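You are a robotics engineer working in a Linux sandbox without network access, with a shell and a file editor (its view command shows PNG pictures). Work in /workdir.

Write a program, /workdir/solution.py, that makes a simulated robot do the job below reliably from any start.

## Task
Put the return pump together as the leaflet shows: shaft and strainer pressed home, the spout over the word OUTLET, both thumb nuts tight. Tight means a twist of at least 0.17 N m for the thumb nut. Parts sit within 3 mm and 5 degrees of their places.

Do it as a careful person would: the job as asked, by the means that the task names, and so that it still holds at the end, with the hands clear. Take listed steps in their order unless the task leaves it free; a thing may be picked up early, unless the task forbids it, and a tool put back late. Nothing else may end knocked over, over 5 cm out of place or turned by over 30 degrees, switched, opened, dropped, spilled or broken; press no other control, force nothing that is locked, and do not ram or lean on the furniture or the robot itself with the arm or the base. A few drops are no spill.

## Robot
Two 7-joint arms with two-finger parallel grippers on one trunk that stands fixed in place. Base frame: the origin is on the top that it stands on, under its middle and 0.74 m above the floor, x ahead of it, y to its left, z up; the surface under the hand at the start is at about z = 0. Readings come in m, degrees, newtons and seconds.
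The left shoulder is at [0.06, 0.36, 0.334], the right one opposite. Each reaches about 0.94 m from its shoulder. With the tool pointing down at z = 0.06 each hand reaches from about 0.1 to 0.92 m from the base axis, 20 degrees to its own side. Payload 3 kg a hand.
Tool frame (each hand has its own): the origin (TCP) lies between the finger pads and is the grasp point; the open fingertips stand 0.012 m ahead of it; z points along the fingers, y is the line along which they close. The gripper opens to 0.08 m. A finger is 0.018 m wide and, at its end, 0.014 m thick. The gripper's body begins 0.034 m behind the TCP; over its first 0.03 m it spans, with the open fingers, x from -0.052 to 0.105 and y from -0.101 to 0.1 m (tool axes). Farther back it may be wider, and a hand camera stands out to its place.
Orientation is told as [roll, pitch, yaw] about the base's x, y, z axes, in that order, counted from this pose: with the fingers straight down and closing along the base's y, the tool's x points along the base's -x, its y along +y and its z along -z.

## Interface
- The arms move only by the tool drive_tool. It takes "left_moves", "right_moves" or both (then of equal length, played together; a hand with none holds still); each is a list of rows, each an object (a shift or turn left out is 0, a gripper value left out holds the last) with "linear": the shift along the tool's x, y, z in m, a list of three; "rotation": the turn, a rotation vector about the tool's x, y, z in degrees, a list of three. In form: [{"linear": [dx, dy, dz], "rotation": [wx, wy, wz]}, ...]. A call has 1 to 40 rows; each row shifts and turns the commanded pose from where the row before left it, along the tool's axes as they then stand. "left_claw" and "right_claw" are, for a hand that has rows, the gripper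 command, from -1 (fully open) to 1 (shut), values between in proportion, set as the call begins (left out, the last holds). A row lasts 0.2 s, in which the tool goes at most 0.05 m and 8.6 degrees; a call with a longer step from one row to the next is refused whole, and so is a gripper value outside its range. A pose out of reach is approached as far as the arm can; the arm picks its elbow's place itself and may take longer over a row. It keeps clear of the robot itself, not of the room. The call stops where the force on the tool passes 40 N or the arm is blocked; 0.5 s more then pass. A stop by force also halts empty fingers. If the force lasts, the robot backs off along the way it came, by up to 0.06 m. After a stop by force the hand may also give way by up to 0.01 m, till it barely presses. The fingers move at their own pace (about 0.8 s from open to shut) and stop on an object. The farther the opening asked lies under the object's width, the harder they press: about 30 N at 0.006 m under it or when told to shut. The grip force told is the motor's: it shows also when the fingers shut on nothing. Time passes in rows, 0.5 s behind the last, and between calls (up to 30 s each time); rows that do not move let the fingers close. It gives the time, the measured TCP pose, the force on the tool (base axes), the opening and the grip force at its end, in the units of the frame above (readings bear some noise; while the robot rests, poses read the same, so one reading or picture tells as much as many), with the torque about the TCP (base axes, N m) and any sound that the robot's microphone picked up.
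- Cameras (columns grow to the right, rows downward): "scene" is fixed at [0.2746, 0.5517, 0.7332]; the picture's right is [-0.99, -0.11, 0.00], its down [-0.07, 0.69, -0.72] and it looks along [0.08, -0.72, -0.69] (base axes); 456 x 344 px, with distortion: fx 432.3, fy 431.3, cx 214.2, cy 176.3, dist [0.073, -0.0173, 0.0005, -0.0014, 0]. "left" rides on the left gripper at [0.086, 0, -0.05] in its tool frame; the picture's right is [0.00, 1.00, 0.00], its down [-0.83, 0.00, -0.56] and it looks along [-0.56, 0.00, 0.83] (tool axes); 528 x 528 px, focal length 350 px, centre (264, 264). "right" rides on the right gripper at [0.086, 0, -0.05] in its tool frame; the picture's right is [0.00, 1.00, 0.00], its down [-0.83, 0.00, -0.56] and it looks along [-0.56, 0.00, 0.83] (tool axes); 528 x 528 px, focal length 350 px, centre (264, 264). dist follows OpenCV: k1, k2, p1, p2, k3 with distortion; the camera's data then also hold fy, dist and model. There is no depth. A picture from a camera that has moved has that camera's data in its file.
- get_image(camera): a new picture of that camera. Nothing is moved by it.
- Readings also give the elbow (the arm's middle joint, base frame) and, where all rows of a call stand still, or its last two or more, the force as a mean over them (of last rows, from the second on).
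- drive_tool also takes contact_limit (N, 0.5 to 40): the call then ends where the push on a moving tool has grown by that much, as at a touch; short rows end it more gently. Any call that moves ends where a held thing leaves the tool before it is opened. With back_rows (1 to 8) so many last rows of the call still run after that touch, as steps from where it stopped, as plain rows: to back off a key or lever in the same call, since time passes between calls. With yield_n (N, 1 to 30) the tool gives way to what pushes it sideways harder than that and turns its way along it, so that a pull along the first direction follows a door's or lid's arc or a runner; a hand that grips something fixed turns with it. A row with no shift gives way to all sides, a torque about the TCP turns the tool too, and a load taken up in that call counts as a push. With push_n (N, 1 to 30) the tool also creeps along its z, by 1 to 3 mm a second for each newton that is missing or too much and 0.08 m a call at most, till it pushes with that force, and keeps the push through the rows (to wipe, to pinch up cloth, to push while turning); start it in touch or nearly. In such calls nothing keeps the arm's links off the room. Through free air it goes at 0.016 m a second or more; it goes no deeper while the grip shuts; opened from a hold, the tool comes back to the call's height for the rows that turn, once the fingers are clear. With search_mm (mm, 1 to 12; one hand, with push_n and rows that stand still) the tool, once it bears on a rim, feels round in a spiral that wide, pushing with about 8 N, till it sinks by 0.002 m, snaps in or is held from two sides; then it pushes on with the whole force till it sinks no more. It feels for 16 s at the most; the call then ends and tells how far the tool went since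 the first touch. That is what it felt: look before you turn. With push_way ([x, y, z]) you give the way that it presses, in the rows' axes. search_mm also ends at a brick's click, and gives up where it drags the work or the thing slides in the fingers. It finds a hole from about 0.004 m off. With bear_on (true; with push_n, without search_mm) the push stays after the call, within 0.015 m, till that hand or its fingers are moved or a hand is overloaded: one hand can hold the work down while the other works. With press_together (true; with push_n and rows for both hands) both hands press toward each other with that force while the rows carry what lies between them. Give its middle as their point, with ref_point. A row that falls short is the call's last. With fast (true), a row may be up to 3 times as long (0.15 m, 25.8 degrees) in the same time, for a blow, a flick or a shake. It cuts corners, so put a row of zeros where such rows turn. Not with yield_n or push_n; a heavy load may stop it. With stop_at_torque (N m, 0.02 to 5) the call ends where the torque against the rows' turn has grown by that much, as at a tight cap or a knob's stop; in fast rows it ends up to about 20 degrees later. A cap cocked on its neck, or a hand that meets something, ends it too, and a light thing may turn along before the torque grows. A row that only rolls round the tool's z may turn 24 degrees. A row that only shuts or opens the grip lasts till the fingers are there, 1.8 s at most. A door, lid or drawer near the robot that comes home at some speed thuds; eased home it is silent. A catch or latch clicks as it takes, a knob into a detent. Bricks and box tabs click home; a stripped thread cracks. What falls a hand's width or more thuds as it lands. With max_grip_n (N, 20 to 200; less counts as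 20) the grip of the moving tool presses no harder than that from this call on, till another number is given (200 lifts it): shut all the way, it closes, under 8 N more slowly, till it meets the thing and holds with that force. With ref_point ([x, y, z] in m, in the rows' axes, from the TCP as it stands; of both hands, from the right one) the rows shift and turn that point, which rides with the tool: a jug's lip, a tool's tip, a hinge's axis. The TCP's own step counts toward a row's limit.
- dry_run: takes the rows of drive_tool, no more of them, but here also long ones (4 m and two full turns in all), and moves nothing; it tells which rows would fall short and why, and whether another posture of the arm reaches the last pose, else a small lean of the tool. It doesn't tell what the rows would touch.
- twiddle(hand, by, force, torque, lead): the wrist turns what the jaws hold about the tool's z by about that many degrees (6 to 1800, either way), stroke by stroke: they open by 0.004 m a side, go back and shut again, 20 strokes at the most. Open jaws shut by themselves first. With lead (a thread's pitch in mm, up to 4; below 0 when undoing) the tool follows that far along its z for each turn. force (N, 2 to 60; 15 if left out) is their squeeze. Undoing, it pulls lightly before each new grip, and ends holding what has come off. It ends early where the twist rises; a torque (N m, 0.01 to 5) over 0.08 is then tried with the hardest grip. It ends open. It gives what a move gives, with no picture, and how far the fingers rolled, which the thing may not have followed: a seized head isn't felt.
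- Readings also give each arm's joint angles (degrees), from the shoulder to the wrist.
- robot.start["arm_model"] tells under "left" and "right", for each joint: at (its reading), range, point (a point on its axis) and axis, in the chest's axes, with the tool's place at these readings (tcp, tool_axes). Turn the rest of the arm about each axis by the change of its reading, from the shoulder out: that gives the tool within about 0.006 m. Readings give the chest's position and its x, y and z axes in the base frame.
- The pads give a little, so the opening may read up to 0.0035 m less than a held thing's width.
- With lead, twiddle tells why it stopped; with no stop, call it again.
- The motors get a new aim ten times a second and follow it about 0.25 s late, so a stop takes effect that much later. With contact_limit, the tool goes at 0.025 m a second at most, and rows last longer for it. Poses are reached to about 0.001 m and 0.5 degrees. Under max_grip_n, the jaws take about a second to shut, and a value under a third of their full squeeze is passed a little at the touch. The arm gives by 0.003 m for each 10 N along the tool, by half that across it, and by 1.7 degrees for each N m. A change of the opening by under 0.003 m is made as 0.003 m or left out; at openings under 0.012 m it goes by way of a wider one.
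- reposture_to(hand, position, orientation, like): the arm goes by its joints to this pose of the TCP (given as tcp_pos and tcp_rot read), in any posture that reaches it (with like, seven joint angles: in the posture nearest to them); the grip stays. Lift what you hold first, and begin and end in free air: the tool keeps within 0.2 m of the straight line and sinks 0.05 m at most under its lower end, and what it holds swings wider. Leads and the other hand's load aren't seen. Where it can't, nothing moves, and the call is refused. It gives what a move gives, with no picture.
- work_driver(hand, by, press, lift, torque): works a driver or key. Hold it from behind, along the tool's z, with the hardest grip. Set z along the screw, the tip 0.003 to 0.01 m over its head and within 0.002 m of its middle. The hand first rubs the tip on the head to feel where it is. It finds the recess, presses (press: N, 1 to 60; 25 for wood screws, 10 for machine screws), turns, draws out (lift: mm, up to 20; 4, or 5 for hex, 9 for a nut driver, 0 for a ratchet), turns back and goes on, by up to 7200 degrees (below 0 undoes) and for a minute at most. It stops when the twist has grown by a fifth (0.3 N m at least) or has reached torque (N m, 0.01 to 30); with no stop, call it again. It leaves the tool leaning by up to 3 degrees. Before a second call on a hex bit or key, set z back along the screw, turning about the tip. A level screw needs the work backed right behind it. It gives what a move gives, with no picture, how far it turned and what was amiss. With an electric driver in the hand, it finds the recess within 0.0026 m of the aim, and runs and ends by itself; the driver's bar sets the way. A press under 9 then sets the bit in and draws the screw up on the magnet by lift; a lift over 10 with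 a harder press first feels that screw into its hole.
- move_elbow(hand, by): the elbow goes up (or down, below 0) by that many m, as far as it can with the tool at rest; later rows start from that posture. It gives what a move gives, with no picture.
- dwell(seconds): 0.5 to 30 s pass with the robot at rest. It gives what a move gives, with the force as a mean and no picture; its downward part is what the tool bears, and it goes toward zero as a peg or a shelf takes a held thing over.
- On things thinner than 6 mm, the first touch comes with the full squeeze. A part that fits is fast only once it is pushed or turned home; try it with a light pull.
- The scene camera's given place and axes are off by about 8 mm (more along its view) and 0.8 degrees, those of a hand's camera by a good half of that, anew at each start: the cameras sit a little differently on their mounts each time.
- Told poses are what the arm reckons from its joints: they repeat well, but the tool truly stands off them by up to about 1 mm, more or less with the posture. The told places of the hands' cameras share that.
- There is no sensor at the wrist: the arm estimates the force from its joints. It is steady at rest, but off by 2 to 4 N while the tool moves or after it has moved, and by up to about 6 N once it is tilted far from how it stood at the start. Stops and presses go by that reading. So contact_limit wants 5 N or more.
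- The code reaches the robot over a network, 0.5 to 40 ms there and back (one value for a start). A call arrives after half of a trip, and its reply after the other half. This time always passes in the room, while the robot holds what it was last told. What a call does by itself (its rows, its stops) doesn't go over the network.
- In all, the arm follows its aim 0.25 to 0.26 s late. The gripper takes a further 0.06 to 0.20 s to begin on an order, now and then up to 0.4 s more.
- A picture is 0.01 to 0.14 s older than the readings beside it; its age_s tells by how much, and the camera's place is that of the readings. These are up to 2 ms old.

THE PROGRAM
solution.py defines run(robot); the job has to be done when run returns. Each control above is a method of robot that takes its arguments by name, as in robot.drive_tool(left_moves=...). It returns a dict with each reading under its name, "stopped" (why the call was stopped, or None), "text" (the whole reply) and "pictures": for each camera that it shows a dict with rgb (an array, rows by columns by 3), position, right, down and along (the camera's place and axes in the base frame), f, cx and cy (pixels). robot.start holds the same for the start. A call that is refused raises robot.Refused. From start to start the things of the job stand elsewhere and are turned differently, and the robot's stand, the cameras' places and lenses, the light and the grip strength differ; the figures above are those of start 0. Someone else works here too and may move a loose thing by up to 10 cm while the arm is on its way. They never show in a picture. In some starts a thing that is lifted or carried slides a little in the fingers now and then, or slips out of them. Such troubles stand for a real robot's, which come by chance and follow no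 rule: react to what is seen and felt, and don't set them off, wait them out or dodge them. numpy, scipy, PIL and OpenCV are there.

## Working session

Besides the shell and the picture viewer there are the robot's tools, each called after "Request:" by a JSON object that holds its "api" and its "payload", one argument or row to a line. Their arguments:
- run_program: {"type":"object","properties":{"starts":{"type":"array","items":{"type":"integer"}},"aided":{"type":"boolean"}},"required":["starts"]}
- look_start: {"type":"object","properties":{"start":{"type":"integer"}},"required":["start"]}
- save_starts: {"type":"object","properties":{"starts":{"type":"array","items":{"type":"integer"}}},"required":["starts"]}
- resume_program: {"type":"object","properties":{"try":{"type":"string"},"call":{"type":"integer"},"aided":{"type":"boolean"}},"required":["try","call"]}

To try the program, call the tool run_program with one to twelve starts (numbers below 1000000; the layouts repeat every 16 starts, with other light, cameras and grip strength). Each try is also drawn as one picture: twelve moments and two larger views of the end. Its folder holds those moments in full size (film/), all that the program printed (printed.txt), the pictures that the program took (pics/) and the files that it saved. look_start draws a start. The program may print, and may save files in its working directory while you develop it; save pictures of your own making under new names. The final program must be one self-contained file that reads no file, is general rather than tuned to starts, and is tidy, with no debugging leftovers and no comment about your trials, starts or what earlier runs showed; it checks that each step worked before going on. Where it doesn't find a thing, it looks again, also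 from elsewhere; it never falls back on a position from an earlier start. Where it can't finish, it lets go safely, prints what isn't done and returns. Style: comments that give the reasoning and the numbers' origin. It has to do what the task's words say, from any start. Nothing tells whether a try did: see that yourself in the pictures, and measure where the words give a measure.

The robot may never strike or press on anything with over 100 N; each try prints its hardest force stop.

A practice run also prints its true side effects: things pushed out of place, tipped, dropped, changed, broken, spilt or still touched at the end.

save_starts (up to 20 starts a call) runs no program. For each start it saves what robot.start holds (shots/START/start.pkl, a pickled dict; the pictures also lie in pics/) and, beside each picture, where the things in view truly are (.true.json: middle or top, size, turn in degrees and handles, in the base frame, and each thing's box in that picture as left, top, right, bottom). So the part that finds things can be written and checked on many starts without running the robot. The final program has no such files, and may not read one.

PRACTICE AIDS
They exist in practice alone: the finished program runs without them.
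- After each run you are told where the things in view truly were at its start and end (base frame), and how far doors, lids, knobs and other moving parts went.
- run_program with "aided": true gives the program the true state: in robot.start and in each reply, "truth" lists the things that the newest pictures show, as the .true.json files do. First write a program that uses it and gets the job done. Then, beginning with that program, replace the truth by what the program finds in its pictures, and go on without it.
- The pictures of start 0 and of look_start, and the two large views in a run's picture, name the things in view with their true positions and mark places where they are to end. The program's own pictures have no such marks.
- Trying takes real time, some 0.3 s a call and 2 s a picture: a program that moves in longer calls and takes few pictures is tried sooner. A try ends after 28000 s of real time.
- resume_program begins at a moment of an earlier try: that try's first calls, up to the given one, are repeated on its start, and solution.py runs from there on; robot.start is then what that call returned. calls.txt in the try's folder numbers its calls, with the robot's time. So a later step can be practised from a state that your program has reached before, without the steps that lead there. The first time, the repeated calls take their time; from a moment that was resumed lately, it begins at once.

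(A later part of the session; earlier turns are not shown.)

```bash
cd /workdir; cat src/c_move.py
```

```text
# ------------------------------------------------------------------ moving without knocking things
OPEN = 0.08  # the gripper's full opening
STILL = {"linear": [0, 0, 0], "rotation": [0, 0, 0]}
NO_LOAD = np.zeros((0, 3))
# The trunk as the hand cameras show it: a round foot, a bracket and a pole that leans back by 7 degrees.
TRUNK = [Convex.round(pose(), ((0.049, 0), (0.049, 0.055), (0.04, 0.09))),
         Convex.box(pose(), (-0.135, -0.026, 0.088), (0.072, 0.026, 0.108)),
         Convex.box(pose((-0.012, 0, 0.1), turn(EY, -7)), (-0.022, -0.022, 0), (0.022, 0.022, 1.0))]
# The robot keeps a hand out of a cone round each arm's foot; dry_run tells its size.
FEET = [Convex.round(pose((0.06, side * 0.36, 0)), ((0.102, 0), (0.089, 0.14)), 24) for side in (1, -1)]
# A wall stands behind the bench, beyond the leaflet.
WALL = Convex(pose(), [-EX], [-0.78])
# Folded out to its own side, an arm leaves the whole work area to the other one.
PARKED = np.array([-95.0, -15, 0, 125, 0, 70, 0])
# A posture in the middle of the work area, with all joints far from their stops.
READY = np.array([35.0, 10, 0, 125, 0, 45, -45])
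# Loose parts stand up to 92 mm tall and may have been moved, so free travel stays above them.
TRAVEL_FLOOR = 0.095
TRAVEL_MARGIN = 0.025
# The robot keeps its own distance from itself: a little in straight moves, more when it changes posture.
OWN_MARGIN, REPOSTURE_MARGIN = 0.01, 0.022
# Pairs of balls of one arm that can meet.
_near, _far = np.meshgrid(np.arange(len(BALLS)), np.arange(len(BALLS)), indexing="ij")
_can_meet = (((BALL_LINK[_near] <= 2) & (BALL_LINK[_far] >= 5) & (BALL_CENTRE[_far, 2] > -0.2))
             | (np.isin(BALL_LINK[_near], (3, 5)) & (BALL_CENTRE[_near, 2] < -0.1) & BALL_IS_HAND[_far]))
SELF_PAIRS = _near[_can_meet], _far[_can_meet]


def other(hand):
    return HANDS[1 - HANDS.index(hand)]


def shortfall(value, wanted):
    """0 from the wanted value on, rising to 1 where nothing is left."""
    return np.clip(1 - value / wanted, 0, None) ** 2


class Mover:
    """Both arms, the obstacles known so far, and the robot's latest readings."""

    def __init__(self, robot):
        self.robot = robot
        self.now = dict(robot.start)
        self.arms = {hand: Arm(hand, robot.start) for hand in HANDS}
        self.obstacles = {}  # name: Convex pieces
        self.load = dict.fromkeys(HANDS, NO_LOAD)  # points of a held part, tool frame
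        self.carry_floor = TRAVEL_FLOOR  # the level that clears all loose things but the one to be carried
        self.aim = dict.fromkeys(HANDS)  # the commanded pose of each tool, where it is known
        self.trail = dict.fromkeys(HANDS, ())  # the waypoints of each arm's last travel
        self.setbacks = []  # (hand, tool pose) of grips and seats that did not work out
        self.sounds = []  # of catches: "snap" as one takes, "pop" as it lets go
        self.random = np.random.default_rng(0)

    def call(self, control, **arguments):
        try:
            reply = getattr(self.robot, control)(**arguments)
        except self.robot.Refused as refusal:
            raise Trouble(f"{control} was refused: {refusal}") from refusal
        self.now = {**{name: value for name, value in self.now.items() if "mean" not in name}, **reply}
        self.sounds += re.findall("snap|pop", str(reply.get("heard", "")))
        return reply

    def tool(self, hand):
        axes = Rotation.from_euler("xyz", self.now[hand + "_tcp_rot"], degrees=True).as_matrix()
        return pose(self.now[hand + "_tcp_pos"], axes @ POINTING_DOWN)

    def joints(self, hand):
        return np.array(self.now[hand + "_joint angles"], float)

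    def gap(self, hand):
        return self.now[hand + "_finger_gap"]

    def force(self, hand):
        """The mean force on the tool at rest, which is steady; a move that ends with resting rows tells it too."""
        if hand + "_mean force" not in self.now:
            self.drive(hand, [STILL] * 3)
        return np.array(self.now[hand + "_mean force"], float)

    # -- clearances

    def pieces(self, skip=()):
        return [piece for name, pieces in self.obstacles.items() if name not in skip for piece in pieces] + [WALL]

    def floor(self, hand):
        """A part is carried no higher than it has to be: the farther it falls if it slips, the farther it rolls."""
        return self.carry_floor if len(self.load[hand]) else TRAVEL_FLOOR

    def hand_room(self, tool, opening, skip=()):
        """Clearance of the gripper's body, and of its fingers, which may come close to the table."""
        rooms = []
        for skin, lift in ((HAND_SKIN, 0.0), (finger_skin(opening), 0.01)):
            points = apply(tool, skin)
            rooms += [points[:, 2].min() + lift] + [p.distance(points).min() for p in self.pieces(skip)]
            rooms += [p.distance(points).min() - 4 * MM for p in TRUNK]
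            rooms += [p.distance(points).min() + lift for p in FEET]
        return min(rooms)

    def arm_room(self, hand, joints, travelling=True, neighbour=None, own_margin=REPOSTURE_MARGIN):
        """Clearance of each posture; at work the gripper itself is left to hand_room."""
        arm = self.arms[hand]
        balls = arm.balls(joints)
        near, far = SELF_PAIRS
        room = (length(balls[:, near] - balls[:, far]) - BALL_RADIUS[near] - BALL_RADIUS[far]).min(1)
        moving = BALL_LINK > 0
        centres, radii, is_hand = balls[:, moving], BALL_RADIUS[moving], BALL_IS_HAND[moving]
        if len(self.load[hand]):
            axes, origins = arm.frames(joints)
            held = origins[:, 7:] + self.load[hand] @ axes[:, 7].transpose(0, 2, 1)
            fixed = BALL_LINK <= 2
            room = np.minimum(room, (length(held[:, :, None] - balls[:, None, fixed])
                                     - BALL_RADIUS[fixed]).min((1, 2)))
            centres = np.concatenate([centres, held], 1)
            radii, is_hand = np.r_[radii, np.zeros(held.shape[1])], np.r_[is_hand, np.ones(held.shape[1], bool)]
        others = self.arms[other(hand)].balls(self.joints(other(hand)) if neighbour is None else neighbour)[0]
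        room = np.minimum(room, (length(centres[:, :, None] - others) - radii[:, None] - BALL_RADIUS).min((1, 2)))
        if not travelling:
            centres, radii = centres[:, ~is_hand], radii[~is_hand]
        for piece in TRUNK:
            room = np.minimum(room, (piece.distance(centres) - radii).min(1))
        room = room - own_margin
        floor = self.floor(hand) - TRAVEL_MARGIN if travelling else 0.0
        room = np.minimum(room, (centres[..., 2] - floor - radii).min(1))
        for piece in self.pieces():
            room = np.minimum(room, (piece.distance(centres) - radii).min(1))
        return room

    def best_posture(self, hand, tools, start=None):
        """Cost and posture at the first of some poses that the arm is to pass in straight lines."""
        arm, neighbour = self.arms[hand], self.parked(other(hand), tools[-1][:3, 3])
        joints = arm.postures(tools[-1], step=6.0)
        joints = joints[arm.slack(joints) > 3]
        cost = np.zeros(len(joints))
        for k, tool in enumerate(tools[::-1]):
            if k and len(joints):
                joints = arm.nearby(joints, tool)
                reached = np.nan_to_num(arm.slack(joints), nan=-1) > 3
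                joints, cost = joints[reached], cost[reached]
            if not len(joints):
                return np.inf, None
            room = self.arm_room(hand, joints, k == len(tools) - 1, neighbour, OWN_MARGIN)
            # Near a singular posture the arm follows straight lines badly and misjudges forces.
            agility = np.linalg.svd(arm.jacobian(joints) * np.array([1, 1, 1, 0.3, 0.3, 0.3])[:, None])[1][:, -1]
            here = 6 * shortfall(room, 0.04) + 4 * shortfall(arm.slack(joints), 22) + 6 * shortfall(agility, 0.07)
            joints, cost = joints[room > 0.004], np.maximum(cost, here)[room > 0.004]
        if not len(joints):
            return np.inf, None
        # Prefer the elbow up, as the robot itself does, and a short way there.
        start = self.joints(hand) if start is None else start
        cost = cost + (joints[:, 2] / 90) ** 2 + (joints[:, 1] / 120) ** 2 + np.abs(joints - start).max(1) / 300
        return cost.min(), joints[cost.argmin()]

    # -- travel in joint space

    def path(self, hand, goal):
        """Joint waypoints with clear straight ways between them."""
        ends = np.array([self.joints(hand), goal])
        end_room = self.arm_room(hand, ends)

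        def clear(a, b):
            way = np.linspace(a, b, int(np.abs(b - a).max() / 2) + 2)
            # The margin builds up gradually from an end that is itself close to something.
            from_ends = np.abs(way[:, None] - ends).max(2)
            wanted = np.minimum(TRAVEL_MARGIN, (end_room - 0.003 + from_ends * 0.0006).min(1))
            return (self.arm_room(hand, way) >= wanted).all()

        corners = self.any_path(hand, ends, clear)
        return self.drawn_low(hand, [ends[0]] + corners, clear)[1:] if len(self.load[hand]) else corners

    def drawn_low(self, hand, corners, clear):
        """Make a way lower and shorter, by ever smaller random changes to its corners that keep it clear."""
        arm = self.arms[hand]
        way = np.linspace(*corners, 3) if len(corners) == 2 else np.array(corners)

        def burden(ways):
            tcp = arm.frames(np.linspace(ways[:, :-1], ways[:, 1:], 7).reshape(-1, 7))[1][:, 7]
            tcp = tcp.reshape(7, len(ways), -1, 3)
            aloft = (length(np.diff(tcp, axis=0)) * (tcp[1:, ..., 2] + tcp[:-1, ..., 2]) / 2).sum((0, 2))
            return aloft + length(np.diff(ways, axis=1)).sum(1) / 10000  # needless turns of the joints count a little

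        for spread in np.geomspace(25, 3, 16):
            ways = np.repeat(way[None], 120, 0)
            ways[1:, 1:-1] += self.random.normal(size=ways[1:, 1:-1].shape) * spread * self.random.random((119, 1, 7))
            burdens = burden(ways)
            better = (burdens < burdens[0]) & (arm.slack(ways[:, 1:-1]).min(1) > 5)
            trials = ways[better][burdens[better].argsort()[:8]]
            way = next((trial for trial in trials if all(map(clear, trial, trial[1:]))), way)
        return list(way)

    def any_path(self, hand, ends, clear):
        """The direct way, else a low detour, else a way between two growing trees."""
        arm, (start, goal) = self.arms[hand], ends
        if clear(start, goal):
            return [goal]
        detours = start + self.random.uniform(0.1, 0.9, (400, 1)) * (goal - start)
        detours += self.random.normal(size=(400, 7)) * np.linspace(3, 30, 400)[:, None]
        detours = detours[(arm.slack(detours) > 5) & (self.arm_room(hand, detours) > TRAVEL_MARGIN)]
        effort = length(detours[:, None] - ends).sum(1) + 300 * arm.frames(detours)[1][:, 7, 2]
        for detour in detours[effort.argsort()[:80]]:
            if clear(start, detour) and clear(detour, goal):
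                return [detour, goal]
        trees = [[[start]], [[goal]]]  # each branch lists the waypoints from its root
        for point in self.trail[hand][::-1]:  # the way that led into a narrow place also leads out of it
            if clear(trees[0][-1][-1], point):
                trees[0].append(trees[0][-1] + [point])
        for attempt in range(900):
            grown, facing = trees[attempt % 2], trees[1 - attempt % 2]
            aim = self.random.normal(ends[attempt % 2] * 0.5 + ends.mean(0) * 0.5, 25 + attempt / 10)
            aim = np.clip(aim, arm.low + 8, arm.high - 8)
            branch = min(grown, key=lambda b: length(b[-1] - aim))
            point = branch[-1] + (aim - branch[-1]) * min(1, self.random.uniform(15, 70) / length(aim - branch[-1]))
            if not clear(branch[-1], point):
                continue
            grown.append(branch + [point])
            partner = min(facing, key=lambda b: length(b[-1] - point))
            if clear(point, partner[-1]):
                way = grown[-1] + partner[::-1]
                way = way[::-1] if attempt % 2 else way
                short, k = [], 0
                while k < len(way) - 1:
                    k = next(j for j in range(len(way) - 1, k, -1) if j == k + 1 or clear(way[k], way[j]))
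                    short.append(way[k])
                return short
        raise Trouble(f"no clear way for the {hand} arm")

    def travel(self, hand, goal):
        """Go to a posture, in legs so short that the robot takes each by the direct way that was checked."""
        corners, self.trail[hand] = self.path(hand, goal), []
        for corner in corners:
            start = self.joints(hand)
            self.trail[hand].append(start)
            if np.abs(corner - start).max() > 1:
                for joints in np.linspace(start, corner, int(np.abs(corner - start).max() / 50) + 2)[1:]:
                    self.leg(hand, joints)

    def leg(self, hand, joints, halve=2):
        """Rows carry a part gently, but only reposture_to also sets the elbow; each stands in for the other."""
        arm = self.arms[hand]
        tools = [arm.tool(q) for q in np.linspace(self.joints(hand), joints, 5)[1:]]
        elbow_up = max(abs(self.joints(hand)[2]), abs(joints[2])) < 60  # else rows stray from the checked postures
        if len(self.load[hand]) and elbow_up and self.in_reach(hand, *tools):
            self.glide(hand, *tools, step=0.02)
            if np.abs(self.joints(hand) - joints).max() < 12:
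                return
        angles = Rotation.from_matrix(tools[-1][:3, :3] @ POINTING_DOWN).as_euler("xyz", degrees=True)
        try:
            reply = self.call("reposture_to", hand=hand, position=tools[-1][:3, 3].tolist(),
                              orientation=angles.tolist(), like=joints.tolist())
        except Trouble:
            if halve and np.abs(self.joints(hand) - joints).max() > 15:
                self.leg(hand, (self.joints(hand) + joints) / 2, halve - 1)
                return self.leg(hand, joints, halve - 1)
            reply = self.glide(hand, tools[-1])
        self.aim[hand] = None if reply["stopped"] else tools[-1]
        if reply["stopped"] or np.abs(self.joints(hand) - joints).max() > 35:
            raise Trouble(f"the {hand} arm did not arrive: {reply['stopped']}")

    def parked(self, hand, point):
        """The posture in which this arm is least in the way of work at a point: turned right away from it."""
        here, way = self.joints(hand), (point - self.arms[hand].shoulder)[:2] * (1, self.arms[hand].sign[0])
        folded = here[0] < -75 and np.abs(here - PARKED)[1:].max() < 20
        if len(self.load[hand]) or (folded and length(way) > 0.33):
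            return here  # with a part in its hand, too, it stays where it is
        return PARKED if length(way) > 0.33 else np.r_[np.clip(heading(way) - 180, -150, -80), PARKED[1:]]

    def make_way(self, hand, point):
        """Park the other arm, so that this one can work at a point."""
        goal = self.parked(other(hand), point)
        if np.abs(self.joints(other(hand)) - goal).max() > 20:
            self.travel(other(hand), goal)

    def go(self, hand, way):
        """Bring a hand to the first of some poses, in a posture from which it can pass through the others."""
        try:
            self.make_way(hand, way[-1][:3, 3])
            joints = self.best_posture(hand, way)[1]
            if joints is None:
                raise Trouble(f"the {hand} arm has no posture for that")
            self.travel(hand, joints)
        except Trouble:
            self.setbacks.append((hand, way[-1]))
            raise

    # -- straight moves

    def commanded(self, hand):
        """Rows count from the commanded pose, which friction and contact keep a little off the true one."""
        return self.tool(hand) if self.aim[hand] is None else self.aim[hand]

    def rows(self, hand, targets, step):
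        """The robot rounds each row to 0.1 mm, so what one row loses by that is made up in the next."""
        rows, start = [], self.commanded(hand)
        here = start
        for target in targets:
            distance, angle = apart(start, target)
            count = int(max(distance / step, angle / 8) - 0.01) + 1
            for k in range(1, count + 1):
                move = inverse(here) @ between(start, target, k / count)
                linear, rotation = move[:3, 3].round(4), rotvec(move[:3, :3]).round(1)
                rows.append({"linear": linear.tolist(), "rotation": rotation.tolist()})
                here = here @ pose(linear, from_rotvec(rotation))
            start = target
        return rows

    def drive(self, hand, rows, opening=None, **options):
        if opening is not None:
            options[hand + "_claw"] = float(np.clip(1 - 2 * opening / OPEN, -1, 1))
        reply = self.call("drive_tool", **{hand + "_moves": rows}, **options)
        if reply["stopped"] or "push_n" in options or "out of reach" in reply["text"]:
            self.aim[hand] = None
        elif self.aim[hand] is not None:
            for row in rows:
                self.aim[hand] = self.aim[hand] @ pose(row["linear"], from_rotvec(row["rotation"]))
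        return reply

    def line(self, hand, *targets, step=0.025, rest=0, **options):
        """Go through some poses in straight lines, unless something stops the hand."""
        self.aim[hand] = self.commanded(hand)
        rows = self.rows(hand, targets, step) + [STILL] * rest
        for first in range(0, len(rows), 40):
            reply = self.drive(hand, rows[first:first + 40], **options)
            if self.aim[hand] is None:
                break
        return reply

    def glide(self, hand, *targets, **options):
        """A straight move that is to meet nothing."""
        reply = self.line(hand, *targets, **options)
        if reply["stopped"] or length((self.tool(hand) - targets[-1])[:3, 3]) > 6 * MM:
            self.aim[hand] = None
            raise Trouble(f"the {hand} hand did not arrive: {reply['stopped'] or 'out of reach'}")
        return reply

    def in_reach(self, hand, *targets):
        rows = self.rows(hand, targets, 0.04)
        return len(rows) <= 40 and "fall short" not in self.call("dry_run", **{hand + "_moves": rows})["text"]

    def fingers(self, hand, opening, **options):
        return self.drive(hand, [STILL], opening, **options)
```

```bash
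cd /workdir; cat src/i_carry.py src/k_screw.py src/z_run.py
```

```text
# ------------------------------------------------------------------ taking, carrying and putting down
TOUCH = 7.0  # N; the force reading itself wanders by up to 4 N while the tool moves
FIRM = 32.0  # N; push fits take up to 25 N, and the robot stops at 40 N


class Carrier(Watcher):
    def __init__(self, robot):
        super().__init__(robot)
        self.carried = None  # the plan of the part that is in a hand

    def holds(self, hand):
        """Whether anything is between the shut fingers: empty ones read 0, a pinched ring 2 mm or more."""
        if self.now[hand + "_grasp_force"] < 10:
            self.fingers(hand, 0)  # a stop by force halts the fingers where they are
        return self.gap(hand) > MM

    def check_hold(self, plan):
        """The pads give by up to 3.5 mm. A part that is only to be laid elsewhere may be held in any way."""
        if not self.holds(plan.hand):
            raise Trouble("it has left the fingers")
        gap = self.gap(plan.hand)
        if not plan.is_relay and not min(0.7 * plan.width, plan.width - 4 * MM) < gap < plan.width + 4 * MM:
            plan.is_relay = True
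            raise Trouble("it sits askew in the fingers")

    def reach(self, part):
        """Bring a hand to just before a grip, and give its plan; None if things are not where they were thought."""
        plan = self.choose(part, part.seats(self.body.where))
        if plan is None:
            self.note(part, None)
            raise Trouble("no grip on it is in reach")
        hand = plan.hand
        self.go(hand, self.way_to_grip(part.where @ plan.held))
        self.fingers(hand, OPEN)
        view = self.picture(hand)
        if not self.still_there(part, view) or self.neighbours_moved(part, view):
            return None
        way = self.way_to_grip(part.where @ plan.held)
        self.fingers(hand, plan.opening)
        if not self.in_reach(hand, *way):
            self.setbacks.append((hand, way[-1]))
            return None
        self.glide(hand, *way[:2])
        if self.still_there(part, self.picture(hand)):
            return plan
        self.withdraw(hand)
        return None

    def tallest_loose(self, but):
        """The top of the tallest other loose thing; one that has not been found may stand upright."""
        loose = [self.holder] + [part for part in self.parts if part is not but and not part.placed]
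        return max((thing.shape.corners if thing.where is None else thing.corners)[:, 2].max() for thing in loose)

    def take(self, part, plan):
        hand, tool = plan.hand, part.where @ plan.held
        self.line(hand, self.way_to_grip(tool)[1], shifted(tool, EZ * plan.sink), step=3 * MM, contact_limit=TOUCH + 3)
        if plan.sink and self.aim[hand] is not None:
            self.line(hand, shifted(tool, -EZ * plan.sink), step=MM, contact_limit=TOUCH)
            self.line(hand, self.tool(hand))
        arrived = apart(self.tool(hand), tool)[0] < 3 * MM + plan.sink / 3
        if arrived:
            self.fingers(hand, 0)
        narrowest = 0.3 * part.width if plan.is_relay else min(0.7 * part.width, part.width - 3.5 * MM)
        if not arrived or not narrowest < self.gap(hand) < min(plan.width + 4 * MM, plan.opening - 3 * MM):
            self.setbacks.append((hand, tool))
            self.fingers(hand, plan.opening)
            raise Trouble("the fingers did not get hold of it")
        # First straight up, out of the shaft's socket. What holds against this is not a loose part.
        lift = shifted(tool, EZ * (0.025 if part is self.shaft else 0.01))
        if self.line(hand, lift, step=4 * MM, contact_limit=FIRM)["stopped"]:
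            self.fingers(hand, plan.opening)
            self.note(part, None)
            raise Trouble("it did not come up with the fingers")
        self.carried, self.load[hand] = plan, apply(inverse(plan.held), part.shape.corners[::3])
        # It may slide down by 12 mm in the fingers, and reposture_to may sink by 50 mm on its way.
        self.carry_floor = max(self.tallest_loose(part) + 0.012, 0.05)
        self.note(part, None)
        self.withdraw(hand)

    def rise_needed(self, hand, tool):
        """From a pose up to the floor of free travel; beside something tall even a laden hand goes up all the way."""
        points = apply(tool, np.vstack([finger_skin(OPEN), HAND_SKIN, self.load[hand]]))
        for rise in np.arange(self.floor(hand), TRAVEL_FLOOR, 0.015) - points[:, 2].min():
            if min(piece.distance(points + EZ * rise).min() for piece in self.pieces() + TRUNK + FEET) > 0.035:
                return rise
        return TRAVEL_FLOOR - points[:, 2].min()

    def withdraw(self, hand, skip=(), rise=0.0):
        """Into free air: straight up if there is room for that, else back along the fingers first."""
        start, ways = self.commanded(hand), []
        for corner in (start, start @ pose((0, 0, -STAND_OFF))):
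            up = max(self.rise_needed(hand, corner), start[2, 3] + rise - corner[2, 3], 0)
            ways.append([corner, shifted(corner, EZ * up)])
        rooms = [min(self.hand_room(between(a, b, share), self.gap(hand), skip)
                     for a, b in ((start, way[0]), way) for share in (0.4, 0.7, 1)) for way in ways]
        if rooms[0] < 2 * MM and rooms[1] > rooms[0] + MM:
            ways = ways[1:]
        if apart(start, ways[0][-1])[0] > MM:
            shorter = [[way[0], between(*way, 0.6)] for way in ways]
            way = next((way for way in ways + shorter if self.in_reach(hand, *way)), ways[0])
            self.glide(hand, *way, step=0.012)

    def carry(self, part, plan):
        """To free air above the plan's target."""
        way = self.way_to_target(part, plan, plan.target)
        self.go(plan.hand, way)
        if not self.in_reach(plan.hand, *way):
            self.setbacks.append((plan.hand, way[-1]))
            raise Trouble("the arm cannot bring it down there")
        self.glide(plan.hand, way[0])
        self.check_hold(plan)

    def let_go(self, part, plan):
        """Take the load off the arm first, or it would spring on as the fingers open."""
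        hand = plan.hand
        self.line(hand, self.tool(hand), step=MM)
        self.fingers(hand, max(self.gap(hand) + 0.011, 0.0125) if part is not self.ring else 0.0125)
        self.carried, self.load[hand] = None, NO_LOAD
        self.note(part, self.tool(hand) @ inverse(plan.held))
        self.withdraw(hand, [part.name], rise=STAND_OFF)

    def set_down(self, part, plan):
        self.carry(part, plan)
        tool = plan.target @ plan.held
        # It may have slid or swung down in the fingers, so the last 40 mm are felt for.
        self.glide(plan.hand, shifted(tool, EZ * 0.04), step=0.012)
        self.line(plan.hand, shifted(tool, -EZ * MM), step=1.5 * MM, contact_limit=TOUCH)
        self.let_go(part, plan)
        self.accept(part, plan.target, [])
        self.still_there(part, self.picture(plan.hand))

    def replan(self, part, targets, worst):
        """Find the part in the hand the best of some targets; False if none costs less than the worst."""
        self.costs, self.carried.cost, self.carried.joints = {}, 0.0, self.joints(self.carried.hand)
        best = self.plan_target(part, self.carried, targets, Plan(worst))
        self.carried = best if best.hand else self.carried
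        return best.hand is not None

    def put_aside(self, part):
        """Lay the part in the hand on a free place."""
        places = self.free_places(part, self.tool(self.carried.hand)[:3, 3], 4)
        self.carried.is_relay = True
        # If it has slid up between the fingers, they meet the bench first and it is let go from just above.
        for level, (lean, _) in itertools.product((0, 12), part.rests):
            rests = [rest for place in places for yaw in range(0, 360, 30)
                     for rest in part.spun(part.resting(place, yaw, lean, level))]
            if self.replan(part, rests, HOPELESS):
                return self.set_down(part, self.carried)
        raise Trouble("there is no place to put it down")

    def lower_anywhere(self, part):
        """The last resort for a part that cannot be carried off: straight down until it rests on something."""
        hand = self.carried.hand
        self.line(hand, shifted(self.tool(hand), -EZ * self.tool(hand)[2, 3]), step=3 * MM, contact_limit=TOUCH)
        self.let_go(part, self.carried)

    def recover(self, part):
        """After trouble both hands go up into free air; a part that is still held gets a new target."""
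        plan = self.carried
        if plan and not self.holds(plan.hand):
            part.last_seen = self.tool(plan.hand)[:3, 3]
            self.carried, self.load[plan.hand] = None, NO_LOAD
        for hand in HANDS:
            self.withdraw(hand, [part.name])
        if self.carried:
            plan.troubles += 1
            seats = part.seats(self.body.where)
            if plan.is_relay or plan.troubles > 2 or not self.replan(part, seats, HOPELESS):
                self.put_aside(part)


# ------------------------------------------------------------------ the thumb nuts
PITCH = 1.0 * MM  # from how far a nut sinks with each turn
# The fingers close across the line of the studs; rolled further than this they would meet the cover's intake.
SWING = 50
TIGHT = 0.17  # N m, as the task asks
HEAD_OPENING = 0.036


class Screwer(Fitter):
    def reach_nut(self, nut):
        """Bring open fingers down round a nut's head; gives the hand and its pose in the middle of a stroke."""
        options = []
        for hand, spin in itertools.product(HANDS, (0, 180)):
            held = grip(32 * MM, 0, spin)
            rolls = [nut.where @ held @ pose(axes=turn(EZ, roll)) for roll in (-SWING, 0, SWING, 0)]
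            way = [shifted(rolls[-1], EZ * STAND_OFF)] + rolls
            options.append((self.best_posture(hand, way)[0] + 2 * self.misses(hand, way[-1]), hand, held, way))
        _, hand, held, way = min(options, key=lambda option: option[0])
        self.setbacks.append((hand, way[-1]))  # until the work on the nut is done
        self.go(hand, way)
        if not self.in_reach(hand, way[0], way[-1], *way[1:]):
            raise Trouble("the arm cannot roll there")
        self.glide(hand, way[0], opening=HEAD_OPENING)
        tool = self.seen_body([self.picture(hand)]) @ inverse(self.body.where) @ nut.where @ held
        self.line(hand, shifted(tool, EZ * STAND_OFF), tool, step=4 * MM, contact_limit=TOUCH + 3)
        if apart(self.tool(hand), tool)[0] > 3 * MM:
            raise Trouble("the fingers met something beside it")
        return hand, tool

    def leave_nut(self, nut, hand, middle):
        self.glide(hand, middle)
        self.withdraw(hand, [nut.name], rise=STAND_OFF)
        self.setbacks.pop()

    def grip_nut(self, hand, middle):
        """Roll back with open fingers, and shut them for the next stroke."""
        self.glide(hand, middle @ pose(axes=turn(EZ, -SWING)))
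        self.fingers(hand, 0)
        if not 0.02 < self.gap(hand) < 0.027:
            raise Trouble("it is not between the fingers")

    def roll(self, hand, degrees, step, **options):
        count = int(np.ceil(degrees / step))
        return self.drive(hand, [{"linear": [0, 0, 0], "rotation": [0, 0, degrees / count]}] * count, **options)

    def run_down(self, nut):
        """Spin a nut down its stud to just above the cover, which one nut alone would tip on its seal."""
        hand, middle = self.reach_nut(nut)
        level, sinking = (inverse(self.body.where) @ nut.where)[2, 3], PITCH * 2 * SWING / 360
        for _ in range(round((level - nut.seated - 0.6 * MM) / sinking)):
            self.grip_nut(hand, middle)
            # A free nut stays well under this torque, even with the errors of a reading in motion.
            stopped = self.roll(hand, 2 * SWING, 20, stop_at_torque=0.4)["stopped"]
            self.fingers(hand, HEAD_OPENING)
            if not stopped:
                level, middle = level - sinking, shifted(middle, -EZ * sinking)
                self.note(nut, self.body.where @ nut.seat(level))
        self.leave_nut(nut, hand, middle)
        where, score = self.seen_on_pump(nut, [self.picture(hand)], nut.seat(level), [MM, MM, 2 * MM, 2, 2, 0])
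        if score > PLAIN and where[2, 3] > nut.seated + 2.5 * MM:
            self.note(nut, self.body.where @ nut.seat(where[2, 3]))
            raise Trouble("it has not run down its stud")

    def felt_stroke(self, hand):
        """Roll through a stroke in ten steps, and give the mean twist: single readings scatter by 0.1 N m."""
        twists = []
        for _ in range(2 * SWING // 10):
            if self.roll(hand, 10, 5)["stopped"]:
                raise Trouble("the fingers met something beside it")
            twists.append(-self.tool(hand)[:3, 2] @ self.now[hand + "_torque"])
        return np.mean(twists)

    def tighten(self, nut):
        """Turn a nut finger tight: until the pads slip round its head, which limits the twist to 0.2 to 0.45 N m."""
        hand, middle = self.reach_nut(nut)
        self.glide(hand, middle @ pose(axes=turn(EZ, -SWING)))
        idle = self.felt_stroke(hand)  # what joint friction alone reads in this posture
        hard_strokes = 0
        for _ in range(9):
            self.grip_nut(hand, middle)
            hard_strokes += self.felt_stroke(hand) - idle > TIGHT
            self.fingers(hand, HEAD_OPENING)
            if hard_strokes == 2:  # the second one rules out a chance reading
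                self.note(nut, self.body.where @ nut.seat(nut.seated))
                return self.leave_nut(nut, hand, middle)
        raise Trouble("it does not come tight")

    def work_nut(self, work, nut):
        """Try some work on a nut up to three times, letting go in between; False if it never went through."""
        for _ in range(3):
            try:
                work(nut)
                return True
            except Trouble as trouble:
                print(f"{nut.name}: {trouble}")
                self.hands_off()
        return False

    def hands_off(self):
        for hand in HANDS:
            if self.tool(hand)[2, 3] < 0.15 and not len(self.load[hand]):
                self.fingers(hand, max(self.gap(hand), HEAD_OPENING))
                self.withdraw(hand, rise=STAND_OFF)


# ------------------------------------------------------------------ the whole job
class Assembler(Screwer):
    def __init__(self, robot):
        super().__init__(robot)
        self.tight = []

    def assemble(self):
        self.look_round()
        self.fit_part(self.shaft)
        self.fit_part(self.impeller)
        if self.sounds[-1:] == ["pop"]:
            self.push_home(self.shaft)  # the impeller has pulled it out of its catch
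        self.fit_part(self.ring)
        self.fit_part(self.cover)
        for nut in self.nuts:
            self.fit_part(nut)
            self.work_nut(self.run_down, nut)
        # The cover rocks on its seal, so the nut that was tightened first is tried again after the other.
        for nut in self.nuts[::-1] + self.nuts[1:]:
            if self.work_nut(self.tighten, nut):
                self.tight.append(nut)
        self.fit_part(self.strainer)

    def stand_back(self):
        """Put down what is still held, and take both hands away from the work."""
        if self.carried:
            part = next(part for part in self.parts if not part.placed)
            try:
                self.put_aside(part)
            except Trouble:
                if self.carried:
                    self.lower_anywhere(part)
        for hand in HANDS:
            self.withdraw(hand, rise=0.03)

    def left_undone(self):
        return ([f"{part.name} not fitted" for part in self.parts if not part.placed]
                + [f"{nut.name} not tight" for nut in self.nuts if nut not in self.tight])


def run(robot):
    assembler = Assembler(robot)
    for work in (assembler.assemble, assembler.stand_back):
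        try:
            work()
        except Exception as trouble:  # whatever stops the work, the hands are still to let go and stand back
            print(f"Stopped: {trouble}")
    undone = assembler.left_undone()
    print("Not done: " + ", ".join(undone) if undone else "The pump is assembled.")
```

```bash
cd /workdir; cat src/h_look.py
```

```text
# ------------------------------------------------------------------ finding everything
# What of the robot itself could be taken for a part: the trunk, and the plates under the arms.
ROBOT_BLOCKERS = [box_skin(low, high, 1) for low, high in (
    ((-0.065, -0.052, 0), (0.045, 0.052, 0.08)), ((-0.135, -0.035, 0.07), (0.075, 0.035, 0.115)),
    ((-0.14, -0.022, 0.1), (0.01, 0.022, 0.5)),
    ((-0.1, 0.26, 0), (0.085, 0.46, 0.02)), ((-0.1, -0.46, 0), (0.085, -0.26, 0.02)))]
SPHERE = unit(np.array([n for n in itertools.product((-1, 0, 1), repeat=3) if any(n)], float))
BENCH = (-0.05, -0.75), (0.78, 0.75)  # as far as the hands can work
# Views of the left hand that cover its half of the bench from 0.5 m: place, azimuths and elevation.
ANY_AZIMUTH = range(0, 360, 30)
SURVEY = [((0.2, 0.62), ANY_AZIMUTH, 90), ((0.32, 0.38), ANY_AZIMUTH, 90), ((0.5, 0.15), (-30, 0, 30), 62),
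          ((0.34, 0.1), ANY_AZIMUTH, 90), ((0.14, -0.12), (180,), 75)]
FAR_END = (0.45, 0.15, -0.15, -0.45)  # places along the wall, where only what has rolled away gets to
# True things mostly score 0.7 to 1 in settle(); other things of their colour mostly stay under 0.55.
SURE, PLAIN = 0.7, 0.55
# On its seat a part scores 0.7 or more; the pump's own round edges can lend an absent one 0.5.
SEATED = 0.62


class Watcher(Planner):
    """Knows where the things are, and looks again where they no longer are."""

    def __init__(self, robot):
        super().__init__(robot)
        self.mounts = {hand: Mount() for hand in HANDS}
        self.body = Thing("pump body", BODY, (BLACK, 70, 80, 90))
        self.holder = Thing("holder", HOLDER, (WOOD, 10, 80, 100))
        self.parts = pump_parts()
        self.shaft, self.impeller, self.ring, self.cover, *self.nuts, self.strainer = self.parts
        self.leaflet = None
        # Until the leaflet is found, it may stand anywhere ahead.
        self.obstacles["leaflet"] = [Convex.box(pose(), (0.3, -0.6, 0), (0.8, 0.6, 0.27))]

    def picture(self, hand):
        picture = self.call("get_image", camera=hand)["pictures"][hand]
        limbs = [apply(self.tool(other(hand)), points)
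                 for points in HAND_BOXES + np.split(finger_skin(self.gap(other(hand))), 2)]
        for arm, shown in ((hand, BALL_LINK <= 3), (other(hand), ~BALL_IS_HAND)):
            centres = self.arms[arm].balls(self.joints(arm))[0]
            limbs += [centre + 1.05 * radius * SPHERE for centre, radius in zip(centres[shown], BALL_RADIUS[shown])]
        return View(picture, self.mounts[hand], self.tool(hand), self.gap(hand), limbs)

    def look(self, target, distance, directions, hands=HANDS):
        """A picture of a point from the handiest of some (azimuth, elevation) directions; None if there is none."""
        options = []
        for hand, (azimuth, elevation) in itertools.product(hands, directions):
            tool = viewpoint(target, distance, azimuth, elevation)
            if self.hand_room(tool, OPEN) > 0.02:
                options.append((*self.best_posture(hand, [tool]), hand, tool))
        roomy = (option for option in sorted(options, key=lambda option: option[0]) if option[0] < 6
                 and self.arm_room(option[2], option[1], True, self.parked(other(option[2]), option[3][:3, 3])) > 0.02)
        for _, joints, hand, tool in itertools.islice(roomy, 3):
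            try:
                self.make_way(hand, tool[:3, 3])
                self.travel(hand, joints)
            except Trouble:
                continue
            self.fingers(hand, OPEN)
            return self.picture(hand)
        return None

    def note(self, thing, where):
        thing.where = where
        self.obstacles.pop(thing.name, None)
        if where is not None:
            self.obstacles[thing.name] = hull(thing.shape, where)
            thing.last_seen, thing.last_axis = thing.middle, where[:3, 2]

    def blockers(self, *but, above=0.0):
        """Corner points of everything else that is known to rise above a level, and may hide a thing or pass for it."""
        known = [[apply(thing.where @ solid.frame, solid.corners) for solid in thing.shape.solids]
                 for thing in [self.body, self.holder] + self.parts if thing.where is not None and thing not in but]
        known = [[corners for corners in solids if corners[:, 2].max() > above] for solids in known]
        leaflet = [] if self.leaflet is None else [apply(self.leaflet, LEAFLET_CORNERS)]
        return [np.vstack(solids) for solids in known if solids] + ROBOT_BLOCKERS + leaflet

    # -- the first look round

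    def survey(self, turned):
        """Pictures of the whole bench, one by one; None for a place that no camera gets to see."""
        for hand, side in zip(HANDS, (1, -1)):
            for (x, y), azimuths, elevation in SURVEY:
                target = np.r_[turn(EZ, turned)[:2, :2] @ (0.04, 0) + (x - 0.04, side * y), 0]
                yield self.look(target, 0.52, [(azimuth, elevation) for azimuth in azimuths], [hand])

    def find_leaflet(self, views):
        """It is large, so coarse pictures do; it faces the robot, give or take 45 degrees."""
        views = [view.coarse(4) for view in views]
        guesses = [pose((0.56, 0, 0), turn(EZ, yaw)) for yaw in range(-135, -44, 5)]
        # Shifted along its length it still matches above, below and at a printed picture, so rivals are compared.
        rivals = best_matches(LEAFLET, guesses, views, [view.free() for view in views], (0.18, 0.42), 0.012, count=5)
        self.fit_leaflet(rivals, views, 0.01)
        if self.leaflet is None:
            raise Trouble("the leaflet was not found")

    def fit_leaflet(self, guesses, views, error):
        """As an obstacle it is widened by what the fit may be off."""
        where, score = plainest(rated_fit(LEAFLET, guess, views, [0.02, 0.02, 0, 0, 0, 5]) for guess in guesses)
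        if score > 0.5:
            self.leaflet = where
            corners = LEAFLET_CORNERS + np.sign(LEAFLET_CORNERS) * error
            self.obstacles["leaflet"] = [Convex.around(where, corners, [(0, -0.267, 0.142), (0, 0.267, 0.055)])]

    def find_body(self, views):
        """The body, and each camera's mount from how the body looks in its different views."""
        for mount in self.mounts.values():
            mount.forget()
        found = search(self.body, [view.coarse(3) for view in views], *BENCH, self.blockers(self.body))
        if not found or found[0][1] < 0.35:
            raise Trouble("the pump body was not found")
        self.note(self.body, found[0][0])
        for hand in HANDS:
            own = [view for view in views if view.mount is self.mounts[hand]]
            self.calibrate(hand, own, (9, 7, 5, 4, 3, 2))
            # Views from all round separate the camera's offset from the body's place.
            for side in (45, 135, 225, 315):
                view = self.look(apply(self.body.where, EZ * 0.07), 0.21,
                                 itertools.product((side - 30, side, side + 30), (55, 70)), [hand])
                own += [view] if view else []
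                views += [view] if view else []
            self.calibrate(hand, own, (9, 7, 5, 4, 3, 2, 2))
            self.mounts[hand].known = True
        where, support = fit(BODY, self.body.where, views, [2 * MM] * 3 + [0, 0, 1], self.blockers(self.body))
        if support < 0.5:
            raise Trouble("the pictures of the pump body do not agree")
        self.note(self.body, self.outlet_side(where, views))

    def calibrate(self, hand, views, reaches):
        where, _ = fit(BODY, self.body.where, views, [5 * MM, 5 * MM, 1 * MM, 0, 0, 2], self.blockers(self.body),
                       reaches, mount=self.mounts[hand])
        self.note(self.body, where)

    def outlet_side(self, where, views):
        """Turn the body's frame so that the white lettering on its black deck is on the -y side."""
        word = grid((-0.014, -0.0375), (0.014, -0.0325), 0.5 * MM).reshape(-1, 3) + EZ * DECK * MM
        frames = where, where @ pose(axes=turn(EZ, 180))
        mottled = np.zeros(2)
        for view in views:
            pixels = view.project(np.array([apply(frame, word) for frame in frames]))
            if view.sample(view.free(), pixels).min() > 0:
                mottled += view.sample(view.log, pixels).mean(2).std(1)
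        if mottled.max() < 2 * mottled.min() or mottled.max() == 0:
            raise Trouble("the word OUTLET was not found")
        return frames[mottled.argmax()]

    def find_bearings(self):
        """Survey the bench until the leaflet and the body show, each time from other places; gives the pictures."""
        views = []
        for turned in (0, 120, 240):
            views += filter(None, self.survey(turned))
            try:
                self.find_leaflet(views)
                self.find_body(views)
                return views
            except Trouble as trouble:
                print(f"Looking again: {trouble}")
        raise Trouble("the work place was not made out")

    def look_round(self):
        for hand in HANDS:
            self.glide(hand, shifted(self.tool(hand), EZ * max(0, 0.42 - self.tool(hand)[2, 3])))
        views = self.find_bearings()
        self.fit_leaflet([self.leaflet], [view.coarse(2) for view in views], 4 * MM)  # the mounts are known now
        # Plain colours first: what is known is masked, and cannot be taken for the white nuts.
        for part in [self.shaft, self.ring, self.cover, self.impeller, self.strainer] + self.nuts:
            self.spot(part, views, *BENCH)

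    # -- loose parts

    def spot_holder(self, views, low, high):
        """The board alone looks much the same from both ends; the shaft and the ring tell them apart."""
        blockers = self.blockers(self.holder, self.shaft, self.ring)
        found = search(self.holder, views, np.array(low) - 0.06, np.array(high) + 0.06, blockers)
        if not found or found[0][1] < PLAIN:
            return
        ends = [found[0][0] @ pose(axes=turn(EZ, yaw)) for yaw in (0, 180)]
        if self.holder.where is not None and self.shaft.placed:
            return self.note(self.holder, min(ends, key=lambda end: apart(end, self.holder.where)[1]))
        laden = joined((HOLDER, pose()), (SHAFT_END, SHAFT_ON_HOLDER), (RING, RING_ON_HOLDER))
        fits = [rated_fit(laden, end, views, [2 * MM, 2 * MM, 0.3 * MM, 0, 0, 2], blockers) for end in ends]
        self.note(self.holder, plainest(fits)[0])

    def round_about(self, part, where):
        """The blockers for a part in this pose; one that has fallen may lie on a board or on the deck."""
        if part.has_fallen:
            return self.blockers(part, above=apply(where, part.shape.corners)[:, 2].min() + 0.024)
        return self.blockers(part, *([self.holder, self.ring] if part in (self.shaft, self.ring) else []))

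    def refit_in_socket(self, where, views):
        """The shaft stands straight in its holder's socket; once jolted, it leans there by up to 4 degrees."""
        shape = SHAFT.among(HOLDER, inverse(where) @ self.holder.where, by_tone=False)
        blockers = self.blockers(self.shaft, self.holder, self.ring)
        best = rated_fit(shape, where, views, [2 * MM, 2 * MM, 0.3 * MM, 0, 0, 0], blockers)
        if best[1] < 0.85:
            for yaw, lean in [(0, 0)] + [(yaw, 4) for yaw in range(0, 360, 30)]:
                guess = pose(where[:3, 3], turn(turn(EZ, yaw) @ EX, lean) @ turn(EZ, heading(where[:3, 0])))
                leaning, score = rated_fit(shape, guess, views, [MM, MM, 0.3 * MM, 1, 1, 0], blockers)
                best = plainest([best, (leaning, score - 0.1)])
        return best

    def refit(self, part, where, views):
        """A part's pose and score from a good guess."""
        if part is self.shaft and where[2, 2] > 0.9 and self.holder.where is not None:
            return self.refit_in_socket(where, views)
        blockers = self.round_about(part, where)
        fits = [settle(part, part.shape, where, views, blockers)]
        if not part.is_round and fits[0][1] < 0.8:
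            fits += [settle(part, part.shape, where @ pose(axes=turn(EZ, yaw)), views, blockers)
                     for yaw in (-12, -6, 6, 12)]
        if part.has_fallen:
            fits.append(settle(part, part.shape.by_edges(), where, views, blockers))
        if part in self.nuts and abs(where[2, 2]) < 0.5 and apply(where, NUT.corners)[:, 2].min() < 4 * MM:
            # It may have sagged since it was last seen; taken for level, it would hang askew in the fingers.
            for lean, _ in part.rests[:2]:
                rest = part.resting(apply(where, EZ * part.patch_at)[:2], heading(where[:3, 2]), lean)
                rest, score = settle(part, NUT, rest, views, blockers)
                fits.append((rest, score - 0.08))
        return plainest(fits)

    def accept(self, part, where, views):
        """Note a part that was found. A round one may be given any spin, so it gets the one that suits its grips."""
        if part is self.strainer:
            where = slots_last(where, views)
        if part is self.shaft and where[2, 2] < 0.9 and where[:3, 2] @ part.last_axis < 0:
            where = end_for_end(SHAFT, where)  # its ends look alike, but it most likely points as it did before
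        if part is self.ring and self.holder.where is not None:
            across = unit(np.cross(where[:3, 2], self.holder.where[:3, 0]))  # some grips then fit between the rails
            where = pose(where[:3, 3], np.c_[np.cross(across, where[:3, 2]), across, where[:3, 2]])
        elif part.is_round:
            where = pose(where[:3, 3], turn(EZ, heading(where[:3, 2])) @ turn(EY, angle_between(where[:3, 2], EZ)))
        self.note(part, where)
        return True

    def spot(self, part, views, low, high):
        """Search a rectangle of the bench for a part, and note where it is; False if it does not show."""
        found, beside = [], [part]
        if part in (self.shaft, self.ring):
            beside += [self.holder, self.ring]
            self.spot_holder(views, low, high)
            if self.holder.where is not None:
                place = SHAFT_ON_HOLDER if part is self.shaft else RING_ON_HOLDER
                found = [self.refit(part, self.holder.where @ place, views)]
        if not found or found[0][1] < PLAIN:
            found = search(part, views, low, high, self.blockers(*beside))
        return bool(found) and found[0][1] > PLAIN and self.accept(part, found[0][0], views)

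    def suspects(self, part, view):
        """The poses in which a part that has fallen may lie, by one picture: on the bench or on the pump's deck."""
        seen = view.onto_level(np.array([(0, 0), (0, 1), (1, 0), (1, 1)]) * view.size, 0)[:, :2]
        bench = np.clip(seen.min(0), *BENCH), np.clip(seen.max(0), *BENCH)
        deck = self.body.middle[:2] - 0.05, self.body.middle[:2] + 0.05
        found = []
        for (area, level), by_tone in itertools.product(((bench, 0), (deck, DECK)), (True, False)):
            rests = {(lean, level) for lean, _ in part.rests}
            found += search(part, [view], *area, self.blockers(part, above=level * MM + 0.024), by_tone, rests)
        if part is self.shaft and self.holder.where is not None:
            found.append(self.refit(part, self.holder.where @ SHAFT_ON_HOLDER, [view]))
        return [where for where, score in sorted(found, key=lambda pair: -pair[1]) if score > 0.45]

    def close_views(self, point, elevations=(50, 70)):
        """Pictures of a point from two different sides; in a corner, from wherever a camera gets to."""
        views, azimuths = [], ANY_AZIMUTH
        anyhow = (*elevations, 35, 90)
        for distance, heights in [(0.2, elevations)] * 2 + [(0.3, elevations)] * 2 + [(0.3, anyhow), (0.4, anyhow)]:
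            directions = [way for way in itertools.product(azimuths, heights) if self.in_sight(point, *way)]
            view = self.look(point, distance, directions) if len(views) < 2 else None
            if view:
                views, azimuths = views + [view], heading(view.eye[:3, 2]) + np.arange(60, 301, 30)
        return views

    def can_rest(self, part, where):
        """A part that has fallen neither floats nor lies inside the pump; loose things it may have pushed away."""
        skin = apply(where, part.skin)
        gaps = {name: min(piece.distance(skin).min() for piece in pieces) for name, pieces in self.obstacles.items()}
        if part is self.shaft and gaps.get(self.holder.name, 0) < -1.5 * MM:
            return False  # the holder's rails and edges look just like the shaft lying along them
        if any(part.hull.distance(apply(inverse(where) @ fitted.where, fitted.skin)).min() < -3.5 * MM
               for fitted in [self.cover] + self.nuts if fitted.placed):
            return False  # nor are the spout or a fitted nut to be taken for a round part lying on the deck
        return min(skin[:, 2].min(), *gaps.values()) < 5 * MM and gaps[self.body.name] > -3.5 * MM

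    def inspect(self, part, where, eye):
        """A suspect's score, pose and pictures from close by. If it leans on a board, it is nearer to the eye."""
        middle, lying = apply(where, part.shape.middle), abs(where[2, 2]) < 0.9
        views = self.close_views(middle)
        if not views:
            return 0.0, where, views
        best, score = self.refit(part, where, views)
        if part is self.shaft and not lying:
            return score, best, views
        score *= self.can_rest(part, best)
        if len(views) > 1 and score < 0.85:
            axes, blockers = level_axes(where), self.round_about(part, where)
            guesses = [pose(middle + (eye - middle) * rise / (eye - middle)[2],
                            axes @ turn(EX, roll) @ turn(EY, pitch) @ axes.T) @ pose(-middle) @ where
                       for rise in np.arange(0, 0.022, 0.003) for pitch in range(-18, 19, 6)
                       for roll in ((0,) if lying else range(-18, 19, 9))]
            small = [view.coarse(2) for view in views]
            masks = [view.free(blockers, length(middle - view.eye[:3, 3])) for view in small]
            for shape in (part.shape, part.shape.by_edges()):
                guess = best_matches(shape, guesses, small, masks, 4.5 * MM, 1.5 * MM)[0]
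                leaning, rating = rated_fit(shape, guess, views, [2 * MM] * 3 + [4 * (not lying), 4, 4], blockers, axes)
                if rating - 0.05 > score and self.can_rest(part, leaning):
                    best, score = leaning, rating - 0.05
        return score, best, views

    def views_for(self, part):
        """Pictures from above and from the sides of where a part last was, then of all the bench."""
        if part.last_seen is not None:
            for distance, azimuths, elevations in ((0.38, ANY_AZIMUTH, (90, 75)), (0.3, range(0, 180, 30), (70, 55)),
                                                   (0.3, range(180, 360, 30), (70, 55))):
                yield self.look(np.r_[part.last_seen[:2], 0], distance, itertools.product(azimuths, elevations))
        yield from self.survey(turned=self.random.uniform(0, 360))
        for y in FAR_END:
            yield self.look(np.array([0.66, y + self.random.uniform(-0.05, 0.05), 0]), 0.45,
                            itertools.product(ANY_AZIMUTH, (90, 75, 60)))

    def find(self, part):
        """Look for a part that is not where it was; it may have been moved, or have fallen in any way."""
        self.note(part, None)
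        part.has_fallen, inspected, best = True, [], (0.0,)
        doubt = 0.12 * (part is self.shaft)  # any straight edge is a fair match for it
        for count, view in enumerate(filter(None, self.views_for(part))):
            # From above, the pump's own round edges look like a part on its seat, so it must show from the sides too.
            if self.spot_on_seat(part, [view]):
                top = apply(part.where, part.shape.middle * (0, 0, 2))
                if self.spot_on_seat(part, self.close_views(top, (35, 50)) or [view]):
                    return
            for where in self.suspects(part, view)[:3]:
                middle = apply(where, part.shape.middle)
                if best[0] - doubt < SURE and sum(length(middle - place) < 0.02 for place in inspected) < 2:
                    best = max(best, self.inspect(part, where, view.eye[:3, 3]), key=lambda found: found[0])
                    inspected.append(middle)
            # The more places have shown nothing better, the more a fair match counts.
            if best[0] - doubt > max(SURE - 0.025 * count, PLAIN):
                return self.accept(part, *best[1:])
        raise Trouble(f"the {part.name} was not found")

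    def still_there(self, part, view):
        """Refine a part's pose from close by; False if it has tipped or been moved, and is to be taken otherwise."""
        where, score = self.refit(part, part.where, [view])
        shift, twist = apart(where, part.where)
        # Right where it is expected, less is needed to believe in it.
        if score > (0.35 if shift < 3 * MM else PLAIN) and shift < 8 * MM and twist < 15:
            tipped = abs(where[2, 2] - part.where[2, 2]) > 0.1
            self.note(part, where)
            return not tipped
        if part.has_fallen or not self.spot(part, [view], part.middle[:2] - 0.13, part.middle[:2] + 0.13):
            self.note(part, None)
        return False

    def neighbours_moved(self, part, view):
        """Other parts near this one may have been moved too, and the hand is to keep clear of them."""
        moved = False
        for neighbour in self.parts:
            if neighbour is part or neighbour.placed or neighbour.where is None:
                continue
            middle = neighbour.middle
            shown = view.sample(view.free(self.blockers(neighbour, self.holder)), view.project(neighbour.corners))
            if shown.min() > 0 and self.refit(neighbour, neighbour.where, [view])[1] < 0.35:
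                self.spot(neighbour, [view], middle[:2] - 0.12, middle[:2] + 0.12)
                moved |= length(neighbour.middle - middle) > 8 * MM
        return moved

    # -- the pump as it grows

    def assembly(self, *but):
        """The body with the parts that are on it, in the body's frame."""
        return joined((BODY, pose()), *[(part.shape, inverse(self.body.where) @ part.where)
                                        for part in self.parts if part.placed and part not in but])

    def in_sight(self, point, azimuth, elevation):
        """Whether the pump leaves a point in sight for a camera that looks this way."""
        eye = point - 0.2 * turn(EZ, azimuth) @ turn(EY, elevation) @ EX
        eye, point = apply(inverse(self.body.where), [eye, point])
        return self.assembly().first_hit(eye, point[None])[0][0] > 0.195

    def seen_body(self, views, blockers=(), but=()):
        """The body's pose as these pictures have it, with the arm's own error in this posture taken out."""
        where, _ = fit(self.assembly(*but), self.body.where, views, [1.2 * MM, 1.2 * MM, 0.6 * MM, 0, 0, 0.4],
                       [], (5, 4, 3, 2, 2), masks=[view.free(blockers) for view in views])
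        return where

    def seen_on_pump(self, part, views, guess, spread):
        """Fit a part that is on the pump, from a guess in the body's frame; gives its pose there, and its score."""
        body = self.seen_body(views, [apply(self.body.where @ guess, part.shape.corners)] * (part is not self.ring),
                              [part])
        shapes = [part.shape.among(self.assembly(part), inverse(guess), by_tone) for by_tone in (True, False)]
        where, score = plainest(rated_fit(shape, body @ guess, views, spread) for shape in shapes)
        return inverse(body) @ where, score

    def spot_on_seat(self, part, views):
        """A part that has left the fingers over the pump may stand on its seat, at any level."""
        self.note(part, None)
        masks, levels = [view.free() for view in views], np.arange(part.seated, part.meets + MM, MM)
        scores = [match(part.shape.among(self.assembly(part), inverse(part.seat(level)), by_tone=False),
                        self.body.where @ part.seat(level), views, masks, np.zeros((1, 3)))[0][0] for level in levels]
        guess = part.seat(levels[np.argmax(scores)])
        where, score = self.seen_on_pump(part, views, guess, [MM, MM, MM, 2, 2, 2 * (not part.is_round)])
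        if score > SEATED and length(where[:2, 3] - guess[:2, 3]) < 2 * MM and angle_between(where[:3, 2], EZ) < 5:
            self.note(part, self.body.where @ part.seat(where[2, 3]))
        return part.where is not None

    def is_started(self, part):
        """Whether a part stands on its seat's axis, low enough to be held there."""
        where = inverse(self.body.where) @ part.where
        return length(where[:2, 3] - (part.x, 0)) < 2 * MM and where[2, 3] < part.meets + MM
```

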